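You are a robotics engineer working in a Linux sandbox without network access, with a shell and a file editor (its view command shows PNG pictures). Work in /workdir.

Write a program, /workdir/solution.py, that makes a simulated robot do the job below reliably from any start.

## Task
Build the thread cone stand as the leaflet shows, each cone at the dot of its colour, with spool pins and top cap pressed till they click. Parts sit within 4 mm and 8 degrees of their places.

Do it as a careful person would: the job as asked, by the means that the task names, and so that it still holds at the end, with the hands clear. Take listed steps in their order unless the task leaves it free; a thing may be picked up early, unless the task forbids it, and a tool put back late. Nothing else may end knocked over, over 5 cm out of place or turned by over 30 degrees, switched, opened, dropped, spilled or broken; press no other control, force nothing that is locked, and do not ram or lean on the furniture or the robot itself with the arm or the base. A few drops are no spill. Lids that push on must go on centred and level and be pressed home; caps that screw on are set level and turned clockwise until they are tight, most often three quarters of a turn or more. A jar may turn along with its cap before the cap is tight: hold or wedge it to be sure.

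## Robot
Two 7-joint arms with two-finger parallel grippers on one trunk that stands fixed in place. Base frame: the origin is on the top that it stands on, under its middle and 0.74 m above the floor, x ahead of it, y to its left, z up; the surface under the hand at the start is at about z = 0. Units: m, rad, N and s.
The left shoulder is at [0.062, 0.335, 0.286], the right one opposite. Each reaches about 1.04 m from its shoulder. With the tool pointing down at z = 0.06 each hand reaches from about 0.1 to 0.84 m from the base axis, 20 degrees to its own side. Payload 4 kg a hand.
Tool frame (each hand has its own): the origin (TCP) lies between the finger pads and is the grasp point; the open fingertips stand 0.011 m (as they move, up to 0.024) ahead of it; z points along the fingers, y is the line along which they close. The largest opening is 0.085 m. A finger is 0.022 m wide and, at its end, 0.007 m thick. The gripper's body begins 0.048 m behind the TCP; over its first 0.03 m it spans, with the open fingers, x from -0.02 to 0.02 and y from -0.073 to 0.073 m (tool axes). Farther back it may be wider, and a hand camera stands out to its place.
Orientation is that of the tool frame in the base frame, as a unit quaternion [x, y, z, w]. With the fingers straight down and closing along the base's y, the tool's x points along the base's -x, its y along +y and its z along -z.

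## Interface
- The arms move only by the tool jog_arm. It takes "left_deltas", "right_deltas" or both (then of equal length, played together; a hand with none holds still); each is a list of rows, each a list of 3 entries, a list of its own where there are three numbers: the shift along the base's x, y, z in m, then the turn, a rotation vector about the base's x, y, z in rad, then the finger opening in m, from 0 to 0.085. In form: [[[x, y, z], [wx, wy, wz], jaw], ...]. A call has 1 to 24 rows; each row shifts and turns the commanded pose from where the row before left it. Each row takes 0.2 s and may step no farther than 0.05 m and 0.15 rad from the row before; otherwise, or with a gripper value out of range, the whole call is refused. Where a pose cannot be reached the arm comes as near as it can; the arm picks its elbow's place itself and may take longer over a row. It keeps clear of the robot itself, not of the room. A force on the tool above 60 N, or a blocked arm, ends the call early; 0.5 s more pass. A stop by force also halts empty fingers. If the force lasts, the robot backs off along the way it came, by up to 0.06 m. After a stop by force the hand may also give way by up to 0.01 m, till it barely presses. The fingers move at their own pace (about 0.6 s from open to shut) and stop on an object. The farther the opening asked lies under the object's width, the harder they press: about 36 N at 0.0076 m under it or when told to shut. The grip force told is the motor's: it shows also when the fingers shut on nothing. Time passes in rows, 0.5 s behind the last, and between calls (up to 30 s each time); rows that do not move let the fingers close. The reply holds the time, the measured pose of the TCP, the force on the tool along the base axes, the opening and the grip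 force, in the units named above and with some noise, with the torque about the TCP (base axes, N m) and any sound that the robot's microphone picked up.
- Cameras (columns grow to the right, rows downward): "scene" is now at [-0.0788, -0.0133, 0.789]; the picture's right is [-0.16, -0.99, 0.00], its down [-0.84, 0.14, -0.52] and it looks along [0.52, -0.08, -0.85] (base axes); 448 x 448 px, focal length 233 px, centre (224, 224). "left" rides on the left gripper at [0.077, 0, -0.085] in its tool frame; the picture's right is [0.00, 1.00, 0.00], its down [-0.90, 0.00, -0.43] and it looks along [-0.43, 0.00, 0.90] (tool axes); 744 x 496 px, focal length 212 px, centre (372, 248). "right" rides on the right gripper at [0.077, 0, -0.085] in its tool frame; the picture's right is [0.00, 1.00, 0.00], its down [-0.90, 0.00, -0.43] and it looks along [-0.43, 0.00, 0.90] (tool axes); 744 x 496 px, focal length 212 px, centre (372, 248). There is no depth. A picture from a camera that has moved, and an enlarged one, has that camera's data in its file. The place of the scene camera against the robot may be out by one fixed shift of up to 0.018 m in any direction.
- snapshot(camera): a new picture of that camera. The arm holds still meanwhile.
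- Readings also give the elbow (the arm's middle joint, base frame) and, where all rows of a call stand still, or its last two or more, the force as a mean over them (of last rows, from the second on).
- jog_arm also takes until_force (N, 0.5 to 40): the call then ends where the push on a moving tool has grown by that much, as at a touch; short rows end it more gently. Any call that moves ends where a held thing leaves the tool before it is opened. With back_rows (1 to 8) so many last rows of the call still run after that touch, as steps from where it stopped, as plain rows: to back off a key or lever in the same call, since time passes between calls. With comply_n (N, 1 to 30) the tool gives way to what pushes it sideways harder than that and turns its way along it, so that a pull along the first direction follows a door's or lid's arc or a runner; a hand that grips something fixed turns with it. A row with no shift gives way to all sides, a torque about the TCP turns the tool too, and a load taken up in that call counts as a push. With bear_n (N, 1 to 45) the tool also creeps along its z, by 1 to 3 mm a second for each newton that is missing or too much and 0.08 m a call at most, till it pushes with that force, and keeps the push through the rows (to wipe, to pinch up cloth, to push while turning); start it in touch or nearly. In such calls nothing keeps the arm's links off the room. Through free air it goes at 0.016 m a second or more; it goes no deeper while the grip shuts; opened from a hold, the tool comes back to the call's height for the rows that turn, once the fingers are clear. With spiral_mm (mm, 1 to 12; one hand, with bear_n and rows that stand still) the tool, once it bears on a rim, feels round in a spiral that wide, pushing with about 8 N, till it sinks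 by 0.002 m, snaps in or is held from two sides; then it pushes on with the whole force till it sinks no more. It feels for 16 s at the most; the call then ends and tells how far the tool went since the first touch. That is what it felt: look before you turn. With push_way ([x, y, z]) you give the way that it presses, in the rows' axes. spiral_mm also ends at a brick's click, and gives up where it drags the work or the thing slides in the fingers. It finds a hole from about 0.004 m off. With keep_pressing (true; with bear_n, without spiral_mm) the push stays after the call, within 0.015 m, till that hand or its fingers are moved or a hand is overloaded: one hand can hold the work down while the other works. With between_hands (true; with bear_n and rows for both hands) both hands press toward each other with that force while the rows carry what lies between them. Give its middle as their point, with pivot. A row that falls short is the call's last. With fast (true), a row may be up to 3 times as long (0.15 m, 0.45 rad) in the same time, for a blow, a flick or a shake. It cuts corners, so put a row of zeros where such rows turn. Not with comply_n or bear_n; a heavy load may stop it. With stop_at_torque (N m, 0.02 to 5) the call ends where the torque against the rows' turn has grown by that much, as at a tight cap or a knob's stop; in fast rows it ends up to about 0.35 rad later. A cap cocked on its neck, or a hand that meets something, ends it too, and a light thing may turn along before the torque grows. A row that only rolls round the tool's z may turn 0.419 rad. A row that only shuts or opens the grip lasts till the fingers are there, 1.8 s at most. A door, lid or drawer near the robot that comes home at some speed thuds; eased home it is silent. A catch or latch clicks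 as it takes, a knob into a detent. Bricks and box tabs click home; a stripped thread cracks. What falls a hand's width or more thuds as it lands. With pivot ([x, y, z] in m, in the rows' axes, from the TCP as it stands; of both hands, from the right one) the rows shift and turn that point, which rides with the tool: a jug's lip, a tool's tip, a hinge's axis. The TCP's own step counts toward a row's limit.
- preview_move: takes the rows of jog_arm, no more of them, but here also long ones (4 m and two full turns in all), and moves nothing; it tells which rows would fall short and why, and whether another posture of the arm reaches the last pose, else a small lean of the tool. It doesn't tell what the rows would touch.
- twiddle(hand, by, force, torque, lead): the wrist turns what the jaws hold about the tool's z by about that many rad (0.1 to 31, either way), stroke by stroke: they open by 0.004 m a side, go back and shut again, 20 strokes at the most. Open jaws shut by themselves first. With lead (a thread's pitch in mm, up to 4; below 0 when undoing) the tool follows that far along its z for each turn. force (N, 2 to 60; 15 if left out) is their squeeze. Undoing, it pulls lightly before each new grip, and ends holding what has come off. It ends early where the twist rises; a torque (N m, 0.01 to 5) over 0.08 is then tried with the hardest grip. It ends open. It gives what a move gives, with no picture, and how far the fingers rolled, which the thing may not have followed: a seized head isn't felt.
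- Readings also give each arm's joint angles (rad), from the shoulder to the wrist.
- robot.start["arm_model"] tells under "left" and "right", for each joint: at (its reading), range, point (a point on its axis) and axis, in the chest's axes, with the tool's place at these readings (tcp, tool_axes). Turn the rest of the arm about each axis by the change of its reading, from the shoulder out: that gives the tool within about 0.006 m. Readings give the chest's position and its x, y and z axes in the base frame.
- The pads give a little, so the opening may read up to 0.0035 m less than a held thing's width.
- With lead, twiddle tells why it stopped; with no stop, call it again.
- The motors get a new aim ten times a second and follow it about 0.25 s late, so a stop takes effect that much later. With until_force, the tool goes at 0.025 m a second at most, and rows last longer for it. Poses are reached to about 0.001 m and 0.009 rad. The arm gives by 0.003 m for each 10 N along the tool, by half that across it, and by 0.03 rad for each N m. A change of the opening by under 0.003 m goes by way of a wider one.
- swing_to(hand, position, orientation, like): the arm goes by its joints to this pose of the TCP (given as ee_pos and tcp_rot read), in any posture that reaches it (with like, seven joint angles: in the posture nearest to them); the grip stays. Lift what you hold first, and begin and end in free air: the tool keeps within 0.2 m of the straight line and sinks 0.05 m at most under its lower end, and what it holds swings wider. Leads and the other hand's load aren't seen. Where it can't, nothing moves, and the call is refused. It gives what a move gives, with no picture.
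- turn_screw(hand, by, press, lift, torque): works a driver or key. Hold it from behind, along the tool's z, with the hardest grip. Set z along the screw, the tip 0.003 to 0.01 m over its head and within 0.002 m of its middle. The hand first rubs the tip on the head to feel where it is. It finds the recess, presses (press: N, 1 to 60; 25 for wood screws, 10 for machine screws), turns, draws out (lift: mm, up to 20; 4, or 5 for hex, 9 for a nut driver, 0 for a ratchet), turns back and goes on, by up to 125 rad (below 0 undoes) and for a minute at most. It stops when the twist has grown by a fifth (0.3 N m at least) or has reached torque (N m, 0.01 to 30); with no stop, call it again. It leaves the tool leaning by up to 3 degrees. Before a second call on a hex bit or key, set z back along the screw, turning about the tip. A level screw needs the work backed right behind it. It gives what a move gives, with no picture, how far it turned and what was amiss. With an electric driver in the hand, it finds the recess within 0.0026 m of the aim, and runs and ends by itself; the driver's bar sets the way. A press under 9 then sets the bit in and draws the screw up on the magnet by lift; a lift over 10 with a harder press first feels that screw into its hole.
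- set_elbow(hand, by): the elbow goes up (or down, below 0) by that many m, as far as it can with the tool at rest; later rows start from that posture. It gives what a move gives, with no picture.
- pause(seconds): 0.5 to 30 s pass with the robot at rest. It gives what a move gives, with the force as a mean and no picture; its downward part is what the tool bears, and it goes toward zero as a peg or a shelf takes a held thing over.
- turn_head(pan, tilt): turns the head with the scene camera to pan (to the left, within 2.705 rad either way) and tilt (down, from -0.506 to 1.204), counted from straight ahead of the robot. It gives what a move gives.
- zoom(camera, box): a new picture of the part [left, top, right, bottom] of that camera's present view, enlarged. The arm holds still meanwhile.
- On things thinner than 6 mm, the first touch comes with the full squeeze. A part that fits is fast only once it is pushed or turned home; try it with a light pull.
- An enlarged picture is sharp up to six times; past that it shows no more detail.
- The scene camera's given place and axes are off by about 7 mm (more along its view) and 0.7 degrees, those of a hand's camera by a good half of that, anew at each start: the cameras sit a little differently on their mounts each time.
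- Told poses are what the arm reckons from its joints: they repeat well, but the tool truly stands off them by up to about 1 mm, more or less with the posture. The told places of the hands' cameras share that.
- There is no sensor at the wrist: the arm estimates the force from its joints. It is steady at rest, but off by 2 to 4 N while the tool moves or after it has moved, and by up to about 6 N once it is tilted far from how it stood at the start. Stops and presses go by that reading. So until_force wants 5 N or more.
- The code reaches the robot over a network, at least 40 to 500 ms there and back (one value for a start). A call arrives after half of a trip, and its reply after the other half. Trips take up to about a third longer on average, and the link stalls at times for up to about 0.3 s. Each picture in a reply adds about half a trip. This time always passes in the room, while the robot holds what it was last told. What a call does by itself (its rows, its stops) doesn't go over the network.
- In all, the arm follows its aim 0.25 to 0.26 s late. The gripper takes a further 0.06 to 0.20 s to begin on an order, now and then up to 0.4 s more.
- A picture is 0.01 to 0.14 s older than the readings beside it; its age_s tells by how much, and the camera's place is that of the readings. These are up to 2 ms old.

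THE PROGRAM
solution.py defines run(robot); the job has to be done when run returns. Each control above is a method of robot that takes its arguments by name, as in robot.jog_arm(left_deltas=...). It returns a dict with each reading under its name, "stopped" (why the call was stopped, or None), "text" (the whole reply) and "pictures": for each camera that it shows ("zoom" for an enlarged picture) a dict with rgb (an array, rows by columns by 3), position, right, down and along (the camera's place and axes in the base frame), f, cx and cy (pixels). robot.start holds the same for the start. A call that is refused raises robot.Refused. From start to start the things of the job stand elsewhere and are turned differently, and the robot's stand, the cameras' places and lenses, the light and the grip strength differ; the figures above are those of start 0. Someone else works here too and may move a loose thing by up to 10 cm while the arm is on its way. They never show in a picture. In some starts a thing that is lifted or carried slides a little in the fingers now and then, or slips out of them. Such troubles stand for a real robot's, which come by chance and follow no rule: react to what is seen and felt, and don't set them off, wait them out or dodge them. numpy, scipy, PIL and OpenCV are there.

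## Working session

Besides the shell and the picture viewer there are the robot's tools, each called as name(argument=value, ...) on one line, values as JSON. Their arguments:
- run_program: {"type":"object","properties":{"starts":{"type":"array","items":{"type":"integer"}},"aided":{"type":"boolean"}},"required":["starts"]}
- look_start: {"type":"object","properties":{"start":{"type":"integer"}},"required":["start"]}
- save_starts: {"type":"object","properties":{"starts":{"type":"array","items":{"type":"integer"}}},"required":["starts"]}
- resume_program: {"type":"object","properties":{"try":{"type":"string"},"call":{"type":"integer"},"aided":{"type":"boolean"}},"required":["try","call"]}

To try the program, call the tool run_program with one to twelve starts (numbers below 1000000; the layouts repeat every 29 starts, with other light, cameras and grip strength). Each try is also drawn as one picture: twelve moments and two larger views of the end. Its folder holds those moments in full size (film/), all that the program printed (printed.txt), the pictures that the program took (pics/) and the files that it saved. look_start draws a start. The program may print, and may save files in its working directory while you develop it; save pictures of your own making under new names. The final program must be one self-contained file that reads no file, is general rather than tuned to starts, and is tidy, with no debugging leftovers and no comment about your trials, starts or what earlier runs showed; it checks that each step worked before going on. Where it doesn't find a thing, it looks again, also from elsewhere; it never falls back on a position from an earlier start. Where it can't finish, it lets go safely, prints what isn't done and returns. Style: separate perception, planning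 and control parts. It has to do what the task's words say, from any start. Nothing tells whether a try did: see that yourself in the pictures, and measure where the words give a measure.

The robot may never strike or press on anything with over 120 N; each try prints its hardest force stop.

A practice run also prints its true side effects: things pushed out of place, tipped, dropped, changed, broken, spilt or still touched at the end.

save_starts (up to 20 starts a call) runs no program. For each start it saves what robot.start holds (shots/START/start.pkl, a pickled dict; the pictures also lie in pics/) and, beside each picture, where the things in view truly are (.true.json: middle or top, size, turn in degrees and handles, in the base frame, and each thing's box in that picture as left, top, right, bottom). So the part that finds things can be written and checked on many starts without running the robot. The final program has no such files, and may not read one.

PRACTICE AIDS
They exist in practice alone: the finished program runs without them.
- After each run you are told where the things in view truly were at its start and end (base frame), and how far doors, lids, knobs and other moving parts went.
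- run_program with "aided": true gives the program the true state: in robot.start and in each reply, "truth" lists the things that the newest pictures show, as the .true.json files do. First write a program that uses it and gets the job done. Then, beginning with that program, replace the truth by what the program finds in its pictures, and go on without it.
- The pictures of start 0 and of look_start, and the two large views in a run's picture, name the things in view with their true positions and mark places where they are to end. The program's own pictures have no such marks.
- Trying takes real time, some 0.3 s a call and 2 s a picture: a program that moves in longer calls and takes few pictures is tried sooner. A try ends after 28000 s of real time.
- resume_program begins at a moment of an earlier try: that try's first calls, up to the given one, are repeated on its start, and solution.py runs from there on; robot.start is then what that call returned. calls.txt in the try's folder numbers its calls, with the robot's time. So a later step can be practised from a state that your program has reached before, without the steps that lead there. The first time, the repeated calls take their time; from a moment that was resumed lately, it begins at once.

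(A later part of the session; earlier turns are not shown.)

```bash
cd /workdir; cat src/m_control.py src/h_chain.py; cat dev/ksim.py; cat dev/kall.sh
```

```text
# ======================================================================================
# Control
# ======================================================================================

class Trouble(Exception):
    """A step did not go as planned; the text says how."""


class Arm:
    """One arm; aim is the commanded pose of its tool, and load what it holds."""

    def __init__(self, robot, side):
        self.robot, self.side = robot, side
        start = robot.start
        self.chain = Chain(start["arm_model"][side], Pose(start["chest position"], np.array(start["chest axes"]).T))
        self.clicked, self.resting, self.load = False, False, None
        self.wall_gap = lambda points: np.full(points.shape[:-1], np.inf)
        self._read(start)
        self.aim, self.opening = self.pose, OPEN

    @property
    def hemmed_in(self):
        """Whether the elbow could swing into the wall."""
        return bool(self.wall_gap(self.chain.shoulder) < 0.45)

    @property
    def reversed(self):
        """Whether the upper arm has rolled over, which leaves the shoulder little of its range."""
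        return abs(self.joints[2]) > 1.7

    @property
    def reluctance(self):
        """What it costs to call on this arm rather than the other."""
        return 0.4 * self.resting + 2 * self.hemmed_in

    def _read(self, reply):
        side = self.side
        self.pose = Pose(reply[side + "_ee_pos"], Rotation.from_quat(reply[side + "_tcp_rot"]).as_matrix())
        self.width = reply[side + "_gripper_width"]
        self.joints = np.array(reply[side + "_joint angles"])
        sounds = " ".join(line for line in reply["text"].splitlines() if line.startswith("heard"))
        self.clicked = self.clicked or "snap" in sounds or "click" in sounds
        return reply["stopped"]

    def _rows(self, poses):
        before = stack([self.aim, poses[:-1]])
        turns = rotvec_of(poses.R @ before.R.swapaxes(1, 2))
        return {self.side + "_deltas": [[shift.tolist(), turn.tolist(), self.opening]
                                        for shift, turn in zip(poses.p - before.p, turns)]}

    def jog(self, poses, **how):
        """Runs through the poses, one to a row; returns why the arm stopped early, or None."""
        self.resting = False
        for part in np.array_split(np.arange(len(poses.p)), -(-len(poses.p) // 24)):
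            stopped = self._read(self.robot.jog_arm(**self._rows(poses[part]), **how))
            self.aim = poses[part[-1]]
            if stopped:
                self.aim = Pose(self.pose.p, self.aim.R if how else self.pose.R)
            if self.load and self.width < 0.4 * self.load.width:
                raise Trouble(f"the {self.load.kind.name} slipped out of the fingers")
            if stopped:
                return stopped
        return None

    def can_follow(self, path):
        picked = np.unique(np.linspace(0, len(path.p) - 1, 24).round().astype(int))
        try:
            return "every row is in reach" in self.robot.preview_move(**self._rows(path[picked]))["text"]
        except self.robot.Refused:
            return False

    def rows_along(self, path):
        stops = stack([self.aim, path])
        legs = [straight(a, b, 0.045) for a, b in zip(stops, path) if gap(a, b) > 1e-6]
        return stack(legs + [path[-1]])

    def steady_rows(self, rows):
        """How many of the rows can be run before the elbow strays from its highest place."""
        q = self.chain.track(self.joints, rows)
        elbows = self.chain.forward(q)[1][:, 3]
        off = np.linalg.norm(elbows - self.chain.solve(rows)[2][:, 3], axis=1)
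        cramped = (self.wall_gap(elbows) < ELBOW_ROOM + 0.025) | self.hemmed_in & (np.abs(q[:, 6]) > 2.3)
        strays = (off > 0.15) | (off > 0.015) & cramped | (off > 0.04) & (np.abs(q[:, 2]) > 1.0)
        return strays.argmax() if strays.any() else len(q)

    def follow(self, path):
        """A long move through free air, with halts to raise the elbow where it would stray."""
        rows = self.rows_along(path)
        for _ in range(8):
            count = self.steady_rows(rows)
            if count >= len(rows.p) - 1:
                break
            if count:
                self.run(rows[:count])
                rows = rows[count:]
            self.raise_elbow()
            if self.steady_rows(rows[:1]) == 0:
                self.run(rows[:1])
                rows = rows[1:]
        self.run(rows)

    def run(self, rows):
        """Runs the rows and makes sure that the tool arrives."""
        stopped = self.jog(rows)
        if not stopped and 0.0015 < gap(self.pose, self.aim) < 0.03:
            self.aim = self.pose
            stopped = self.jog(stack([straight(self.aim, rows[-1]), rows[-1]]))
        if stopped or gap(self.pose, rows[-1]) > 0.004:
            self.aim = self.pose
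            raise Trouble(f"the {self.side} arm did not get through: {stopped or 'it fell short'}")
        self.aim = self.aim.shifted(0.4 * (self.pose.p - self.aim.p))

    def go(self, pose, step=0.03):
        self.run(self.rows_along(straight(self.aim, pose, step)))

    def feel(self, pose, force, step=0.004):
        """Goes toward the pose until the push has grown by force; returns whether it touched."""
        return self.jog(straight(self.aim, pose, step), until_force=force) is not None

    def grip(self, opening):
        self.opening = float(np.clip(opening, 0, OPEN))
        self.jog(stack([self.aim] * 2))

    def release(self):
        load, self.load = self.load, None
        self.grip(load.width + RELEASE_PLAY)

    def raise_elbow(self):
        self._read(self.robot.set_elbow(hand=self.side, by=0.15))
        self.aim = self.pose

    def unwind(self):
        """Swings the joints back to the usual posture; the tool stays where it is."""
        with contextlib.suppress(self.robot.Refused):
            self._read(self.robot.swing_to(hand=self.side, position=self.pose.p.tolist(),
                                           orientation=Rotation.from_matrix(self.pose.R).as_quat().tolist(),
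                                           like=self.chain.solve(self.pose.flat())[0][0].tolist()))
        self.aim = self.pose


# ======================================================================================
# Planning
# ======================================================================================

class Chain:
    """An arm's kinematics, for many postures at once."""

    def __init__(self, model, chest):
        self.rest = np.array(model["at"])
        self.limits = np.array(model["range"])
        self.points = chest.to_world(model["point"])
        self.axes = unit(np.array(model["axis"]) @ chest.R.T)
        self.tool = chest @ Pose(model["tcp"], Rotation.from_matrix(np.array(model["tool_axes"]).T).as_matrix())
        self.shoulder = self.points[1]
        self.wrist_length = np.linalg.norm(self.points[5] - self.tool.p)

    def forward(self, q):
        """For rows of joint angles: the tool's poses, and the joints' points and axes."""
        R, p = np.tile(np.eye(3), (len(q), 1, 1)), np.zeros((len(q), 3))
        points, axes = [], []
        for point, axis, angle in zip(self.points, self.axes, (q - self.rest).T):
            points.append(p + R @ point)
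            axes.append(R @ axis)
            R = R @ rot(np.outer(angle, axis))
            p = points[-1] - R @ point
        return Pose(p, R) @ self.tool, np.stack(points, 1), np.stack(axes, 1)

    def links(self, joints):
        """The column, upper arm and forearm at a posture, in the base frame."""
        shoulder, elbow, wrist = self.forward(joints[None])[1][0, [1, 3, 5]]
        return Shape([rod(shoulder * [1, 1, 0], shoulder, 0.052), rod(shoulder, elbow, 0.075), rod(elbow, wrist, 0.06)])

    def track(self, joints, tools):
        """The postures that the arm takes along a path: it moves its joints as little as it can."""
        q, postures = joints[None].copy(), []
        for i in range(len(tools.p)):
            for _ in range(2):
                error, gain, _ = self._linearised(q, tools[i:i + 1])
                q = q + (np.linalg.pinv(gain[0].T, 1e-3) @ error[0]).clip(-0.4, 0.4)
            postures.append(q[0])
        return np.array(postures)

    def _linearised(self, q, tools):
        """The tool's errors at the postures, what each joint does to them, and the joints' points."""
        now, points, axes = self.forward(q)
        error = np.c_[tools.p - now.p, 0.3 * rotvec_of(tools.R @ now.R.swapaxes(1, 2))]
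        return error, np.concatenate([np.cross(axes, now.p[:, None] - points), 0.3 * axes], axis=2), points

    def wrist_offset(self, tools):
        return tools.p - self.wrist_length * tools.axis - self.shoulder

    def solve(self, tools):
        """Elbow-up joint angles for the tool's poses, whether they are reached, and the joints' points.

        The last joint comes back within half a turn of 0 and is not held against its limit.
        """
        wrist = self.wrist_offset(tools)
        span = np.linalg.norm(wrist, axis=1)
        upper, fore = np.linalg.norm(self.points[[3, 5]] - self.points[[1, 3]], axis=1)
        bend = np.arccos(np.clip((span ** 2 - upper ** 2 - fore ** 2) / (2 * upper * fore), -1, 0.98))
        q = np.zeros((len(span), 7))
        q[:, 0] = np.arctan2(wrist[:, 1], wrist[:, 0]) * self.axes[0, 2]
        q[:, 1] = np.arccos(wrist[:, 2] / span) - np.arctan2(fore * np.sin(bend), upper + fore * np.cos(bend))
        q[:, 3] = bend
        _, _, axes = self.forward(q)
        forearm = axes[:, 4] * np.sign(self.axes[4] @ (self.points[5] - self.points[3]))
        q[:, 5] = np.arccos(np.clip((forearm * tools.axis).sum(axis=1), -1, 1))
        q[:, 4] = signed_angle(axes[:, 5], np.cross(forearm, tools.axis), axes[:, 4])
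        now, _, axes = self.forward(q)
        q[:, 6] = signed_angle(now.R[:, :, 0], tools.R[:, :, 0], axes[:, 6])
        free = [0, 1, 3, 4, 5, 6]
        for _ in range(4):
            error, gain, points = self._linearised(q, tools)
            gain = gain[:, free]
            step = np.linalg.solve(gain @ gain.swapaxes(1, 2) + 1e-5 * np.eye(6), gain @ error[..., None])
            q[:, free] += step[..., 0].clip(-0.3, 0.3)
        q[:, 6] = wrap(q[:, 6])
        inside = (q[:, :6] > self.limits[:6, 0] + 0.04) & (q[:, :6] < self.limits[:6, 1] - 0.04)
        reached = (np.abs(error).max(axis=1) < 0.002) & inside.all(axis=1)
        return q, reached & (q[:, 3] > 0.3) & (q[:, 5] > 0.15) & (np.abs(q[:, 4]) < 2.0), points


def signed_angle(a, b, about):
    """Row by row, the angle from a to b about the given axes."""
    return np.arctan2((np.cross(a, b) * about).sum(axis=1), (a * b).sum(axis=1))


def strain(q):
    """What postures cost for being near an upright, stretched or folded arm, a straight wrist or a limit."""
    excess = np.c_[(0.25 - q[:, 1]).clip(0, 0.25), 0.75 - q[:, 3], 3 * (q[:, 3] - 2.35), 0.6 * (np.abs(q[:, 4]) - 1.0),
                   1.5 * (0.55 - q[:, 5]), 2 * (q[:, 5] - 1.8), np.abs(q[:, 6]) - 2.3].clip(0)
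    return np.where(np.abs(q[:, 6]) < 2.85, 8 * (excess ** 2).sum(axis=1), np.inf)


def straight(a, b, step=0.04, windings=0):
    """The poses after a up to b, a row apart: the tool's z swings the short way, and it rolls about that."""
    swing = rot_between(a.axis, b.axis)
    roll = Pose(R=(swing @ a.R).T @ b.R).yaw + 2 * np.pi * windings
    count = int(np.ceil(max(np.linalg.norm(b.p - a.p) / step, np.hypot(roll, angle_of(swing)) / 0.14, 0.01)))
    t = np.arange(1, count + 1)[:, None] / count
    return Pose(a.p + t * (b.p - a.p), rot(t * rotvec_of(swing)) @ a.R @ rot(t * roll * Z))


"""kinematic dry run with true poses: ksim.py START [-v]"""
exec(open('/workdir/dev/lib.py').read())
def truth(s):
    T={}
    for c in ('scene','left','right'):
        for t in json.load(open(f'/workdir/shots/{s}/pics/000_{c}.true.json'))['things']: T[(t['name'],tuple(t['centre']))]=t
    return list(T.values())
import time
s=int(sys.argv[1]); V='-v' in sys.argv
d=pickle.load(open(f'/workdir/shots/{s}/start.pkl','rb')); T=truth(s)
pins=np.array(sorted([t['centre'] for t in T if t['name']=='spool pin'])); masts={t['name']:np.array(t['centre']) for t in T if t['name'].endswith('r mast')}
ref=[t for t in T if t['name']=='lower mast'][0]; yaw=np.radians(ref['yaw'])
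board=upright((masts['lower mast']+masts['upper mast'])/2*[1,1,0],yaw)@Pose([0,-RACK_Y,0])
plate=board@Pose([0,-0.025,MAT_TOP])
NAMES={'cone holder':HOLDER,'mast joiner':JOINER,'thread guide bar':BAR,'top cap':CAP,**{c+' thread cone':CONES[c] for c in COLOURS}}
bench=Bench(board,plate)
for k,slot in zip((PIN,)*4+(LOWER_MAST,UPPER_MAST),bench.slots(PIN)+bench.slots(LOWER_MAST)): bench.things.append(Thing(k,slot,'racked',inspected=True))
for t in T:
    k=NAMES.get(t['name'])
    if k:
        R=rot(Z*np.radians(t['yaw']))@rot(Y*np.radians(t['tilt'] if t['tilt']>30 else 0))
        bench.things.append(Thing(k,resting(k.shape,R,np.array(t['centre']),bench.ground),scale=1000))
rng=np.random.default_rng(s+int(os.environ.get('SEED',0)))
if s==-1: bench.things.append(Thing(CAP,resting(CAP.shape,rot(Z*0.7)@rot(Y*np.pi/2),np.array([0.147,-0.37,0]),bench.ground),scale=1000))
if os.environ.get('CAP'):
    bench.things=[t for t in bench.things if t.kind is not CAP]
    bench.things.append(Thing(CAP,resting(CAP.shape,np.eye(3),np.array(eval(os.environ['CAP'])+(0,)),bench.ground),scale=1000))
for k in list(LOOSE_PARTS):
    while len(bench.free(k))<LOOSE_PARTS.count(k):
        p=board.to_world([rng.uniform(-.38,.38),rng.uniform(-.3,.15),0]); P=resting(k.shape,rot(Z*rng.uniform(0,6)),p,bench.ground)
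        if P.p[2]<0.007 and p[0]>0.12 and COLUMNS.distance(p)>0.035 and min(t.kind.shape.distance(t.pose.to_local(P.p+0.005*Z)) for t in bench.things)>0.05 and PLATE.distance(plate.to_local(P.p))>0.05:
            bench.things.append(Thing(k,P,scale=1000)); V and print('made up',k.name,p)
S=dict(t=0,calls=0,wall=9,arms=9,hit=9,notes=[],elbow=0)
def note(*a):
    x=' '.join(map(str,a))
    if x not in S['notes']: S['notes'].append(x)
    V and print('   !',x)
class Fake:
    class Refused(Exception): pass
    start=d
    def __init__(r):
        r.ch={a:Chain(d['arm_model'][a],Pose(d['chest position'],np.array(d['chest axes']).T)) for a in('left','right')}
        r.q={a:np.array(d[a+'_joint angles']) for a in r.ch}; r.w={a:0.085 for a in r.ch}; r.aim={a:r.tool(a) for a in r.ch}
    def tool(r,a): return r.ch[a].forward(r.q[a][None])[0][0]
    def reply(r,text='',stopped=None):
        o=dict(text=text,stopped=stopped); S['calls']+=1; S['t']+=0.8
        for a in r.ch:
            t=r.tool(a); o.update({a+'_ee_pos':t.p,a+'_tcp_rot':Rotation.from_matrix(t.R).as_quat(),a+'_gripper_width':r.w[a],a+'_joint angles':r.q[a]})
        return o
    def step(r,a,q,aim):
        ch=r.ch[a]; q=q[None].copy()
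        for _ in range(8):
            e,g,_=ch._linearised(q,aim.flat()); J=g[0].T; dq=np.linalg.pinv(J,1e-3)@e[0]
            out=(q[0]+dq<ch.limits[:,0])|(q[0]+dq>ch.limits[:,1])
            if out.any(): dq=np.linalg.pinv(J*~out,1e-3)@e[0]
            q=(q+dq.clip(-.3,.3)).clip(*ch.limits.T)
            if np.abs(e).max()<1e-5: break
        return q[0],gap(ch.forward(q)[0][0],aim)
    def preview_move(r,**k):
        (key,rows),=k.items(); a=key.split('_')[0]; q,aim=r.q[a],r.aim[a]; S['calls']+=1; S['t']+=0.3
        for sh,tu,w in rows:
            nxt=Pose(aim.p+sh,rot(tu)@aim.R)
            for P in straight(aim,nxt): q,e=r.step(a,q,P)
            aim=nxt
            if e>0.003: V and print('   preview fails',q.round(2)); return dict(text='short')
        return dict(text='every row is in reach')
    def check(r,a):
        arm=b.eyes.arms[a]; t=r.tool(a); J={x:r.ch[x].forward(r.q[x][None])[1][0] for x in r.ch}
        def line(x): 
            j=np.r_[J[x][[1,3,5]],[r.tool(x).p]]; return np.concatenate([np.linspace(j[i],j[i+1],8) for i in range(3)])
        g=bench.wall_gap(J[a][3:]).min(); S['wall']=min(S['wall'],g)
        S['arms']=min(S['arms'],np.linalg.norm(line('left')[:,None]-line('right'),axis=2).min())
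        pts=t.to_world(hand_points(millimetres(r.w[a])))
        S['wall']=min(S['wall'],bench.wall_gap(pts).min()+0.05)
        for sh,P in bench.bodies()[1:]:
            if np.linalg.norm(P.to_world(sh.middle)-t.p)<sh.radius+0.5:
                h=min(sh.distance(P.to_local(pts)).min(),sh.distance(P.to_local(line(a)[:16])).min()-0.05)
                if h<-0.001: note('hit',a,P.p.round(2),S.get('step'))
    def jog_arm(r,until_force=None,**k):
        (key,rows),=k.items(); a=key.split('_')[0]; arm=b.eyes.arms[a]
        assert 1<=len(rows)<=24
        for sh,tu,w in rows:
            assert np.linalg.norm(sh)<=0.05 and np.linalg.norm(tu)<=0.15 and 0<=w<=0.085,(sh,tu,w)
            r.aim[a]=Pose(r.aim[a].p+sh,rot(tu)@r.aim[a].R); r.q[a],e=r.step(a,r.q[a],r.aim[a]); S['t']+=max(0.2,np.linalg.norm(sh)/0.025*bool(until_force))
            r.w[a]=max(w,S['kind'].width) if w==0 else w
            if e>0.003: r.aim[a]=r.tool(a); note('short',a,r.q[a].round(1),S.get('step')); return r.reply(stopped='out of reach')
            r.check(a)
        return r.reply()
    def set_elbow(r,hand,by):
        q,ok,_=r.ch[hand].solve(r.tool(hand).flat()); S['elbow']+=1; S['t']+=2
        if gap(r.ch[hand].forward(q)[0][0],r.tool(hand))<0.002: r.q[hand]=q[0]
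        return r.reply()
    def swing_to(r,hand,position,orientation,like):
        r.q[hand]=np.array(like); note('swing',hand); return r.reply()
    def turn_head(r,**k): return r.reply()
class DummyView:
    def shows(s,p,*a,**k): return np.ones(len(p),bool)
    def scale(s,p): return np.full(len(p),1000)
Eyes.take=lambda s,c,p=None:DummyView()
Bench.update=lambda *a:None
def _insp(b_,v,t): t.inspected=True; return True
Bench.inspect=_insp
fit_shape=lambda shape,pose,*a,**k:Fit(pose,0.8,0.8)
fit_held=lambda v,l,t:Fit(t@l.taken,0.8,0.8)
find_plate=lambda v:(plate,list(COLOURS)); calibrate=lambda z,p:(Pose(),plate)
DummyView.told=Pose()
Builder.press_home=lambda b_,a,f:setattr(a,'clicked',True)
_feel=Arm.feel; Arm.feel=lambda a,p,f,st=0.004:_feel(a,p.shifted(0.005*Z*bool(a.load)),f,st)
_take=Builder.take
def take(b_,t,ways):
    S['kind']=ways[0].hold; r=_take(b_,t,ways); w=ways[0]; a=w.arm
    S['log'].append(f'{t.kind.name.split()[-1][:3]}{a.side[0].upper()}{np.degrees(np.pi-a.load.held.tilt):.0f}'+'t'*(w.hold.opening-w.hold.width<0.015)+'x'*int(abs(w.hold.pose.p[0])>0.03) if r else 'FAIL'); V and print('take',th(t),a.side,round(w.cost,1),S['log'][-1]); return r
Builder.take=take; S['log']=[]
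_sd=Builder.set_down; Builder.set_down=lambda *a:(S['log'].append('stage'),_sd(*a))
_in=Builder.install; Builder.install=lambda b_,st:(S.update(step=st.kind.name),V and print('==',st.kind.name,round(S['t'])),_in(b_,st))
def survey(b):
    for arm in b.arms: arm.raise_elbow(); arm.go(raised(arm),0.04)
    b.bench=bench; b.steps=leaflet_steps(list(rng.permutation(COLOURS)))
    for arm in b.arms: arm.wall_gap=bench.wall_gap
    for arm in b.by_nearness(plate.p,b.arms)[::-1]:
        try: b.calibrate(arm)
        except Trouble as t: print('Trouble',t)
Builder.survey=survey
if __name__=='__main__':
    b=Builder(Fake())
    try: b.build()
    except Trouble as t: print('Stopped',t)
    b.finish()
    print(s,f"t {S['t']:.0f} calls {S['calls']} elb {S['elbow']} wall {S['wall']:.3f} arms {S['arms']:.3f} cpu {time.process_time():.0f}",*S['log'],S['notes'][:5])
#!/bin/bash
cd /workdir/dev; mkdir -p k; printf '%s\n' "$@" | OMP_NUM_THREADS=1 OPENBLAS_NUM_THREADS=1 xargs -P2 -I{} sh -c 'timeout 280 python3 ksim.py {} > k/{}.txt 2>&1'
for s in "$@"; do grep -v "is built" k/$s.txt | uniq | tail -6 | cut -c1-420; done
```

```bash
cd /workdir; cat dev/ed.py; cat dev/caps2.py; grep -n "COLUMNS" src/*.py dev/*.py | grep -v "^dev/probe"
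```

```text
def sub(path,a,b,cnt=1):
    path='/workdir/'+path; s=open(path).read(); assert a in s,(path,a); open(path,'w').write(s.replace(a,b,cnt))
def between(path,a,b,new):
    """replaces from the start of a up to the start of b"""
    path='/workdir/'+path; s=open(path).read(); i=s.index(a); j=s.index(b,i+1) if b else len(s); open(path,'w').write(s[:i]+new+s[j:])
exec(open('/workdir/dev/lib.py').read())
out=pickle.load(open('/workdir/dev/caps.pkl','rb')); ims=[]
for i,(r,n,p,R,sup) in enumerate(out):
    if sup<0.45: continue
    v=run_views(r)[0](n); P=Pose(p,R); F=P@Pose(0.02*Z,rot(np.pi*Y))
    both=[fit_part(v,CAP,Q,[(Q,0.016)],[]) for Q in (P,F)]
    print(i,*[f'r{s.rating:.2f} face {unit(s.pose.p-v.pose.p)@s.pose.axis:5.2f} dark {hole_darkness(v,s.pose):5.2f} |' for s in both])
    if i in (0,1,2,19,21,22,23,24,34,41,3,20):
        Q=right_way_round(v,both[0],[]).pose
        c=Q.to_world(CAP.shape.middle); u=v.project(c).astype(int); h=int(v.scale(c)*0.02)
        im=draw(v,[(CAP.shape,Q)],up=3)[max(3*(u[1]-h),0):3*(u[1]+h),max(3*(u[0]-h),0):3*(u[0]+h)]; ims.append(cv2.resize(im,(360,360),interpolation=cv2.INTER_AREA))
montage(ims,4,'/workdir/m1.png')
src/c_shapes.py:115:COLUMNS = Shape([rod([0.06, y, 0], [0.06, y, 0.3], 0.055) for y in (-0.333, 0.333)])
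src/g_bench.py:183:        walls = [(LEAFLET, self.board), (POST, Pose()), (COLUMNS, Pose())]
src/i_plan.py:90:        self.trunk = [(POST, Pose()), (COLUMNS, Pose())]
src/i_plan.py:252:        gaps = np.minimum(POST.distance(points), COLUMNS.distance(points)).min(axis=1)
src/p_job.py:134:        spots = spots[(POST.distance(spots) > 0.02) & (COLUMNS.distance(spots) > 0.02)]
dev/ksim.py:31:        if P.p[2]<0.007 and p[0]>0.12 and COLUMNS.distance(p)>0.035 and min(t.kind.shape.distance(t.pose.to_local(P.p+0.005*Z)) for t in bench.things)>0.05 and PLATE.distance(plate.to_local(P.p))>0.05:
```

```bash
cd /workdir; cat dev/trace.py; cat dev/odd.py; cat dev/lib.py; ls runs | tail -20
```

```text
# ---- development tracing (not part of the final program)
import pickle, time, traceback
np.set_printoptions(precision=4,suppress=True,linewidth=170)
_T={'t':0.0,'n':0,'pic':0,'views':[],'truth':{},'last':''}
_LOG=open('log.txt','w'); _print=print
def _log(*a): _print(f"[{_T['t']:.0f}s c{_T['n']}]",*a,file=_LOG,flush=True)
def print(*a): _log('PRINT',*a); _print(*a,flush=True)
def _mm(v): return (np.asarray(v)*1000).round(1)
class _Spy:
    def __init__(s,robot): s._r=robot; s.start=robot.start; s.Refused=robot.Refused
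    def __getattr__(s,name):
        f=getattr(s._r,name)
        def call(**k):
            r=f(**k); _T['n']+=1; _T['t']=r.get('time_s',_T['t']); _T['pic']+=len(r.get('pictures') or {})
            keys=('time_s','left_','right_','chest','head ','left joints','right joints','Picture','picture')
            ex=[l for l in r['text'].split('\n') if l and not l.startswith(keys)]
            if name=='preview_move':
                if 'every row is in reach' not in r['text']: _log('   preview:',r['text'][:260].replace('\n',' | '))
            elif name in('jog_arm','set_elbow','swing_to'):
                ex=[l[:150] for l in ex if not('until_force' in k and 'as much as was asked' in l) and not(name=='set_elbow' and 'out of reach' in l)]
                if name!='jog_arm': _log('   '+name,k['hand'],r[k['hand']+'_elbow'],np.round(r[k['hand']+'_joint angles'],1))
                if ex: _log('   ',name,{a:b for a,b in k.items() if 'deltas' not in a},ex)
                _T['reply']=r
            if r.get('truth'):
                now=[(t['name'],np.array(t['centre']),t['tilt'],t['yaw']) for t in r['truth']]
                _T['truth']=now
            return r
        return call
def _wrap(cls,name,before=None,after=None):
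    f=getattr(cls,name) if isinstance(cls,type) else cls[name]
    def g(*a,**k):
        if before: before(*a,**k)
        t=time.process_time(); r=f(*a,**k)
        if after: after(r,time.process_time()-t,*a,**k)
        return r
    if isinstance(cls,type): setattr(cls,name,g)
    else: cls[name]=g
def _take(v,dt,self,cam,pts=None):
    _T['views'].append(dict(pic=_T['pic'],cam=cam,zoom=pts is not None,mount=self.mounts.get(cam) and (np.array(self.mounts[cam].p),np.array(self.mounts[cam].R)),mat=self.mat[cam],
        arms={s:(np.array(a.pose.p),np.array(a.pose.R),a.width,a.joints) for s,a in self.arms.items()},truth=_T['truth']))
    v.number=len(_T['views'])-1
_wrap(Eyes,'take',after=_take)
_FITS=[]
def _fit(r,dt,shape,pose,views,spread,*a,**k):
    nm=next((n for n,s in [(x.name,x.shape) for x in [PIN,LOWER_MAST,UPPER_MAST]+LOOSE_PARTS]+[('plate',PLATE),('board',BOARD),('peg',BAR_WITH_PEG)] if s is shape),'?')
    caller=traceback.extract_stack(limit=3)[0].name
    if caller not in('fit_part','find_plate','calibrate','<genexpr>','<listcomp>','fit_held','fits_from','fit_slim','_back_in_rack'):
        _FITS.append((getattr(views[0],'number',-1),caller,nm,np.array(pose.p),np.array(pose.R),np.array(r.pose.p),np.array(r.pose.R),r.support))
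        _log(f'   fit {caller} {nm} v{getattr(views[0],"number",-1)} d',_mm(r.pose.p-pose.p),'rot',(rotvec_of(r.pose.R@pose.R.T)*57.3).round(1),f'sup {r.support:.2f} shown {r.shown:.2f}')
_wrap(globals(),'fit_shape',after=_fit)
def _th(t): return f'{t.kind.name}({t.middle[0]:.3f},{t.middle[1]:.3f},{t.middle[2]:.3f} T{np.degrees(t.pose.tilt):.0f} r{t.rating:.2f})'
def _things(b): _log('things:',*[_th(t) for t in b.things if t.state=='loose'])
_wrap(Builder,'survey',after=lambda r,dt,b:(_log('survey cpu',round(dt,1),'board',b.bench.board.p,b.bench.board.yaw.round(3),'scene',_mm(b.eyes.mounts['scene'].p),[s.kind.name for s in b.steps[8:12]]),_things(b.bench)))
_wrap(Builder,'calibrate',after=lambda r,dt,b,a:_log('calibrated',a.side,len(r[1]),_mm(b.eyes.mounts[a.side].p),rotvec_of(b.eyes.mounts[a.side].R),'plate',r[0].p,r[0].yaw.round(4)))
_wrap(Builder,'install',before=lambda b,s:_log('== STEP',s.kind.name,s.x))
_wrap(Builder,'look_at',before=lambda b,a,pts,*r,**k:_log('  look',a.side,pts.mean(0).round(3)))
def _ch(r,dt,b,*s):
    t,ways,stage=r
    if not ways: return _log('  choose',_th(t),'NO WAYS')
    w=ways[0]
    _log('  choose',_th(t),'insp' if t.inspected else '',w.arm.side,f'cost {w.cost:.1f} pitch {np.degrees(w.hold.pitch):.0f} tooltilt {np.degrees(np.pi-w.grasp.tilt):.0f} open {w.hold.opening:.3f} hold',_mm(w.hold.pose.p),'STAGE' if stage else '',f'cpu {dt:.1f}')
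_wrap(Builder,'choose',after=_ch)
def _insp(r,dt,b,v,t):
    _FITS.append((v.number,'inspect',t.kind.name,np.array(t.pose.p),np.array(t.pose.R),np.array(t.pose.p),np.array(t.pose.R),t.rating)); _log('  inspected',f'v{v.number}',_th(t),f'cpu {dt:.1f}')
_wrap(Bench,'inspect',after=_insp)
_wrap(Bench,'forget',before=lambda b,t,ghost=False:_log('  forget',_th(t),'ghost' if ghost else '') if not {f.name for f in traceback.extract_stack(limit=4)}&{'take','_prune','after'} else None)
def _true(P,kind):
    c=P.to_world(kind.shape.middle)
    L=[t for t in _T['truth'] if kind.name.split()[-1] in t[0]]
    if not L: return None
    t=min(L,key=lambda t:np.linalg.norm(t[1]-c))
    return (t[1]-c,t[2]) if np.linalg.norm(t[1]-c)<0.03 else None
def _held(r,dt,view,load,tool):
    kind,pose=load.kind,tool@load.taken
    _FITS.append((view.number,'held',kind.name,np.array(pose.p),np.array(pose.R),np.array(r.pose.p),np.array(r.pose.R),r.support))
    t=_true(r.pose,kind)
    _log(f'   held v{view.number} d',_mm((r.pose.p-pose.p)@tool.R),'rot',(rotvec_of(r.pose.R@pose.R.T)@tool.R*57.3).round(1),f'sup {r.support:.2f}',*(('TRUE-est',_mm(t[0]@tool.R),'tilt',t[1],'vs',np.degrees(r.pose.tilt).round(1)) if t else ()))
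_wrap(globals(),'fit_held',after=_held)
_wrap(Builder,'take',after=lambda r,dt,b,t,w:_log('  take',r,'width',w[0].arm.width,'q',w[0].arm.joints.round(1)))
_wrap(Builder,'slide_in',before=lambda b,a,s,g:_T.update(home=g@a.load.held.inverse()),after=lambda r,dt,b,a,s,g:(_log('  slide_in',r,'q',a.joints.round(1)),_T.pop('home')))
_wrap(Arm,'feel',after=lambda r,dt,a,p,f,*x:_log('   feel',f,r,_mm(a.pose.p-_T.get('home',p).p),'F',_T['reply'][a.side+'_ft_force']) if (r or 'home' in _T) else None)
_wrap(Builder,'gauge',before=lambda b,a,s:_T.update(was=a.load.held),after=lambda r,dt,b,a,s:_log('   touch_down',_mm(-((a.load.held.p-_T['was'].p)@a.pose.R.T)[2]),'gauge'))
_wrap(Bench,'put_plate',before=lambda b,p:_log('  put_plate',p.p,p.yaw.round(4)))
_wrap(Builder,'set_down',before=lambda b,a,*r:_log('  set_down',a.side))
_wrap(Builder,'park',before=lambda b,a:None if a.resting else _log('  park',a.side))
_wrap(Builder,'view_of',after=lambda r,dt,b,p,*a:_log('  view_of',p.mean(0).round(2),r and f'v{r.number}'))
_wrap(Builder,'review',before=lambda b:_log('== REVIEW'))
_run=run
def run(robot):
    pickle.dump({k:v for k,v in robot.start.items() if k!='pictures'},open('start.pkl','wb'))
    try: _run(_Spy(robot))
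    finally:
        pickle.dump((_T['views'],_FITS),open('trace.pkl','wb')); _log('end, cpu',round(time.process_time()))
"""odd.py RUN : the unusual lines of a run's log"""
import sys,glob,re
import numpy as np
for f in sorted(glob.glob(f'/workdir/runs/{sys.argv[1]}*/log.txt')):
    print('#####',f.split('/')[3]); step=''; last=None; n=0
    ALL=open(f).read().split('\n'); gauge_next=lambda l:any('gauge' in x for x in ALL[ALL.index(l)+1:ALL.index(l)+2])
    for l in open(f):
        l=l.rstrip(); show=False
        nums=lambda key:np.array(re.search(key+r' ?\[([^\]]*)\]',l).group(1).split(),float)
        if '== ' in l: step=l; n=0; continue
        if re.search('PRINT|forget|set_down|preview|view_of|thud|stopped|short|take False|slide_in False|survey cpu|end, cpu',l): show=True
        m=re.search(r'sup ([\d.]+)',l)
        if m and float(m.group(1))<0.36: show=True
        if ' held v' in l and (np.abs(nums(' d')).max()>2.5 or np.abs(nums('rot')).max()>1.5 or 'TRUE' in l and np.abs(nums('TRUE-est')).max()>2.6): show=True
        if re.search('fit (refit|sight_in|confirm)',l) and np.abs(nums(' d')).max()>3: show=True
        if 'gauge' in l and abs(float(l.split('touch_down')[1].split()[0]))>1.5 or 'put_plate' in l and step is not None and n>0: show=True
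        if 'gauge' in l: n=0
        if 'feel' in l:
            n+=1
            if n>2 or 'feel 10' in l or 'feel 6 True' in l and nums('True')[2]>5.9 and not gauge_next(l) or 'feel 7' in l or 'feel 11' in l: show=True
        if 'forget' in l and last and 'forget' in last and l.split(']')[0]==last.split(']')[0] or 'shown 0.00' in l: show=False
        if show:
            if step: print(step); step=''
            l=re.sub(r'\s+',' ',l).replace('[ ','[')
            if 'view_of' in l and last and 'view_of' in last: print(' ',l.split('view_of')[1],end=''); continue
            print(' ',l[:170]); last=l
import glob, json, pickle, sys, os
for _f in sorted(glob.glob('/workdir/src/[a-y]_*.py')):
    exec(compile(open(_f).read(), _f, 'exec'))
from PIL import Image
np.set_printoptions(precision=4,suppress=True,linewidth=170)
def load_pic(path):
    p=json.load(open(path.replace('.png','.json'))); p['rgb']=np.array(Image.open(path).convert('RGB')); return p
def draw(view,items,img=None,col=(0,255,0),up=1):
    img=cv2.resize(view.rgb,None,fx=up,fy=up,interpolation=cv2.INTER_CUBIC) if img is None else img
    for shape,pose in items:
        P,_=shape.edges(pose.to_local(view.pose.p),5/view.scale(pose.p)/up)
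        for u in (view.project(pose.to_world(P))+.5)*up-.5:
            if np.abs(u).max()<5000: cv2.circle(img,(int(round(u[0]*16)),int(round(u[1]*16))),12,col,-1,cv2.LINE_AA,4)
    return img
def montage(ims,cols,path,scale=1.0):
    h=max(i.shape[0] for i in ims); w=max(i.shape[1] for i in ims)
    W=np.zeros((h*((len(ims)+cols-1)//cols),w*cols,3),np.uint8)
    for k,i in enumerate(ims): W[k//cols*h:k//cols*h+i.shape[0],k%cols*w:k%cols*w+i.shape[1]]=i
    if scale!=1: W=cv2.resize(W,None,fx=scale,fy=scale,interpolation=cv2.INTER_AREA)
    Image.fromarray(W).save(path)

def run_views(run):
    """the views of a traced run, rebuilt"""
    run=glob.glob(f'/workdir/runs/{run}' if 'start' in run else f'/workdir/runs/{run}_*')[0]; s=int(run.split('start')[-1])
    metas,fits=pickle.load(open(run+'/trace.pkl','rb'))[:2]
    files=[f for f in sorted(glob.glob(run+'/pics/*.png'),key=lambda f:int(os.path.basename(f).split('_')[0])) if not os.path.basename(f).startswith('000')]
    d=pickle.load(open('/workdir/shots/0/start.pkl','rb'))
    if os.path.exists(run+'/start.pkl'): d=pickle.load(open(run+'/start.pkl','rb'))
    chains={a:Chain(d['arm_model'][a],Pose(d['chest position'],np.array(d['chest axes']).T)) for a in('left','right')}
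    def get(i):
        m=metas[i]; v=View(load_pic(files[i]),Pose(*m['mount']) if m['mount'] else Pose(),[(POST,Pose())])
        for side,(p,R,w,q) in m['arms'].items():
            v.screens+=[(finger_shape(round(w*1000)),Pose(p,R))]
            v.screens+=[] if side==m['cam'] else [(WRIST,Pose(p,R)),(chains[side].links(q),Pose())]
        v.masks=colour_masks(v,m['mat']); v.meta=m; v.file=files[i]
        return v
    return get,metas,fits
def th(t): return f'{t.kind.name}({t.middle[0]:.3f},{t.middle[1]:.3f},{t.middle[2]:.3f} T{np.degrees(t.pose.tilt):.0f} r{t.rating:.2f})'
019_start2
019_start4
020_start1
020_start10
020_start4
020_start5
020_start6
020_start7
020_start8
020_start9
021_start0
021_start11
021_start13
021_start14
021_start17
021_start3
021_start8
021_start9
022_start8
023_start8
```

```bash
cd /workdir/dev; timeout 500 python3 caps2.py
```

```text
0 r0.77 face  0.24 dark  0.67 | r0.72 face -0.29 dark  0.19 |
1 r0.65 face -0.04 dark -0.03 | r0.56 face -0.01 dark -0.04 |
2 r0.65 face -0.06 dark -0.01 | r0.55 face  0.03 dark -0.38 |
3 r0.81 face -0.95 dark  0.02 | r0.60 face  0.94 dark  0.04 |
4 r0.84 face -0.96 dark -0.08 | r0.60 face  0.95 dark -0.01 |
5 r0.86 face -1.00 dark  0.06 | r0.59 face  1.00 dark  0.10 |
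6 r0.83 face -0.96 dark -0.09 | r0.59 face  0.95 dark  0.22 |
7 r0.74 face -0.96 dark -0.25 | r0.52 face  0.95 dark  0.06 |
8 r0.72 face -1.00 dark  0.05 | r0.57 face  1.00 dark  0.03 |
9 r0.73 face -0.96 dark -0.05 | r0.56 face  0.96 dark  0.24 |
10 r0.64 face -0.95 dark -0.03 | r0.50 face  0.95 dark  0.06 |
11 r0.68 face -0.95 dark -0.07 | r0.53 face  0.95 dark -0.18 |
12 r0.68 face -0.95 dark -0.37 | r0.52 face  0.94 dark -0.09 |
13 r0.58 face -0.96 dark -0.25 | r0.47 face  0.95 dark  0.16 |
14 r0.71 face -0.95 dark  0.08 | r0.56 face  0.94 dark -0.07 |
15 r0.68 face -0.95 dark -0.13 | r0.48 face  0.95 dark  0.12 |
16 r0.68 face -1.00 dark -0.05 | r0.55 face  1.00 dark -0.02 |
17 r0.59 face -0.95 dark -0.06 | r0.45 face  0.94 dark  0.05 |
18 r0.61 face -0.96 dark -0.22 | r0.45 face  0.95 dark  0.16 |
19 r0.86 face -0.81 dark -0.03 | r0.75 face  0.79 dark  0.46 |
20 r0.74 face -0.95 dark  0.01 | r0.58 face  0.94 dark  0.03 |
21 r0.76 face -0.51 dark -0.56 | r0.73 face  0.47 dark  0.85 |
22 r0.75 face -0.71 dark -0.17 | r0.72 face  0.67 dark  0.70 |
23 r0.65 face -0.25 dark -0.25 | r0.71 face  0.22 dark  0.47 |
24 r0.65 face -0.24 dark -0.25 | r0.71 face  0.21 dark  0.36 |
27 r0.76 face -0.70 dark -0.12 | r0.73 face  0.66 dark  0.74 |
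30 r0.75 face -0.70 dark -0.12 | r0.72 face  0.66 dark  0.73 |
34 r0.62 face -0.27 dark -0.37 | r0.69 face  0.23 dark  0.70 |
35 r0.72 face -0.95 dark  0.03 | r0.55 face  0.94 dark  0.02 |
36 r0.71 face -0.96 dark -0.09 | r0.56 face  0.96 dark -0.09 |
37 r0.65 face -0.95 dark -0.35 | r0.47 face  0.94 dark -0.00 |
38 r0.65 face -0.95 dark -0.03 | r0.52 face  0.95 dark -0.03 |
39 r0.72 face -1.00 dark  0.01 | r0.56 face  1.00 dark -0.02 |
40 r0.63 face -0.95 dark -0.10 | r0.47 face  0.95 dark  0.04 |
41 r0.85 face -0.80 dark -0.02 | r0.76 face  0.78 dark  0.43 |
42 r0.73 face -0.95 dark  0.01 | r0.57 face  0.95 dark  0.03 |
```

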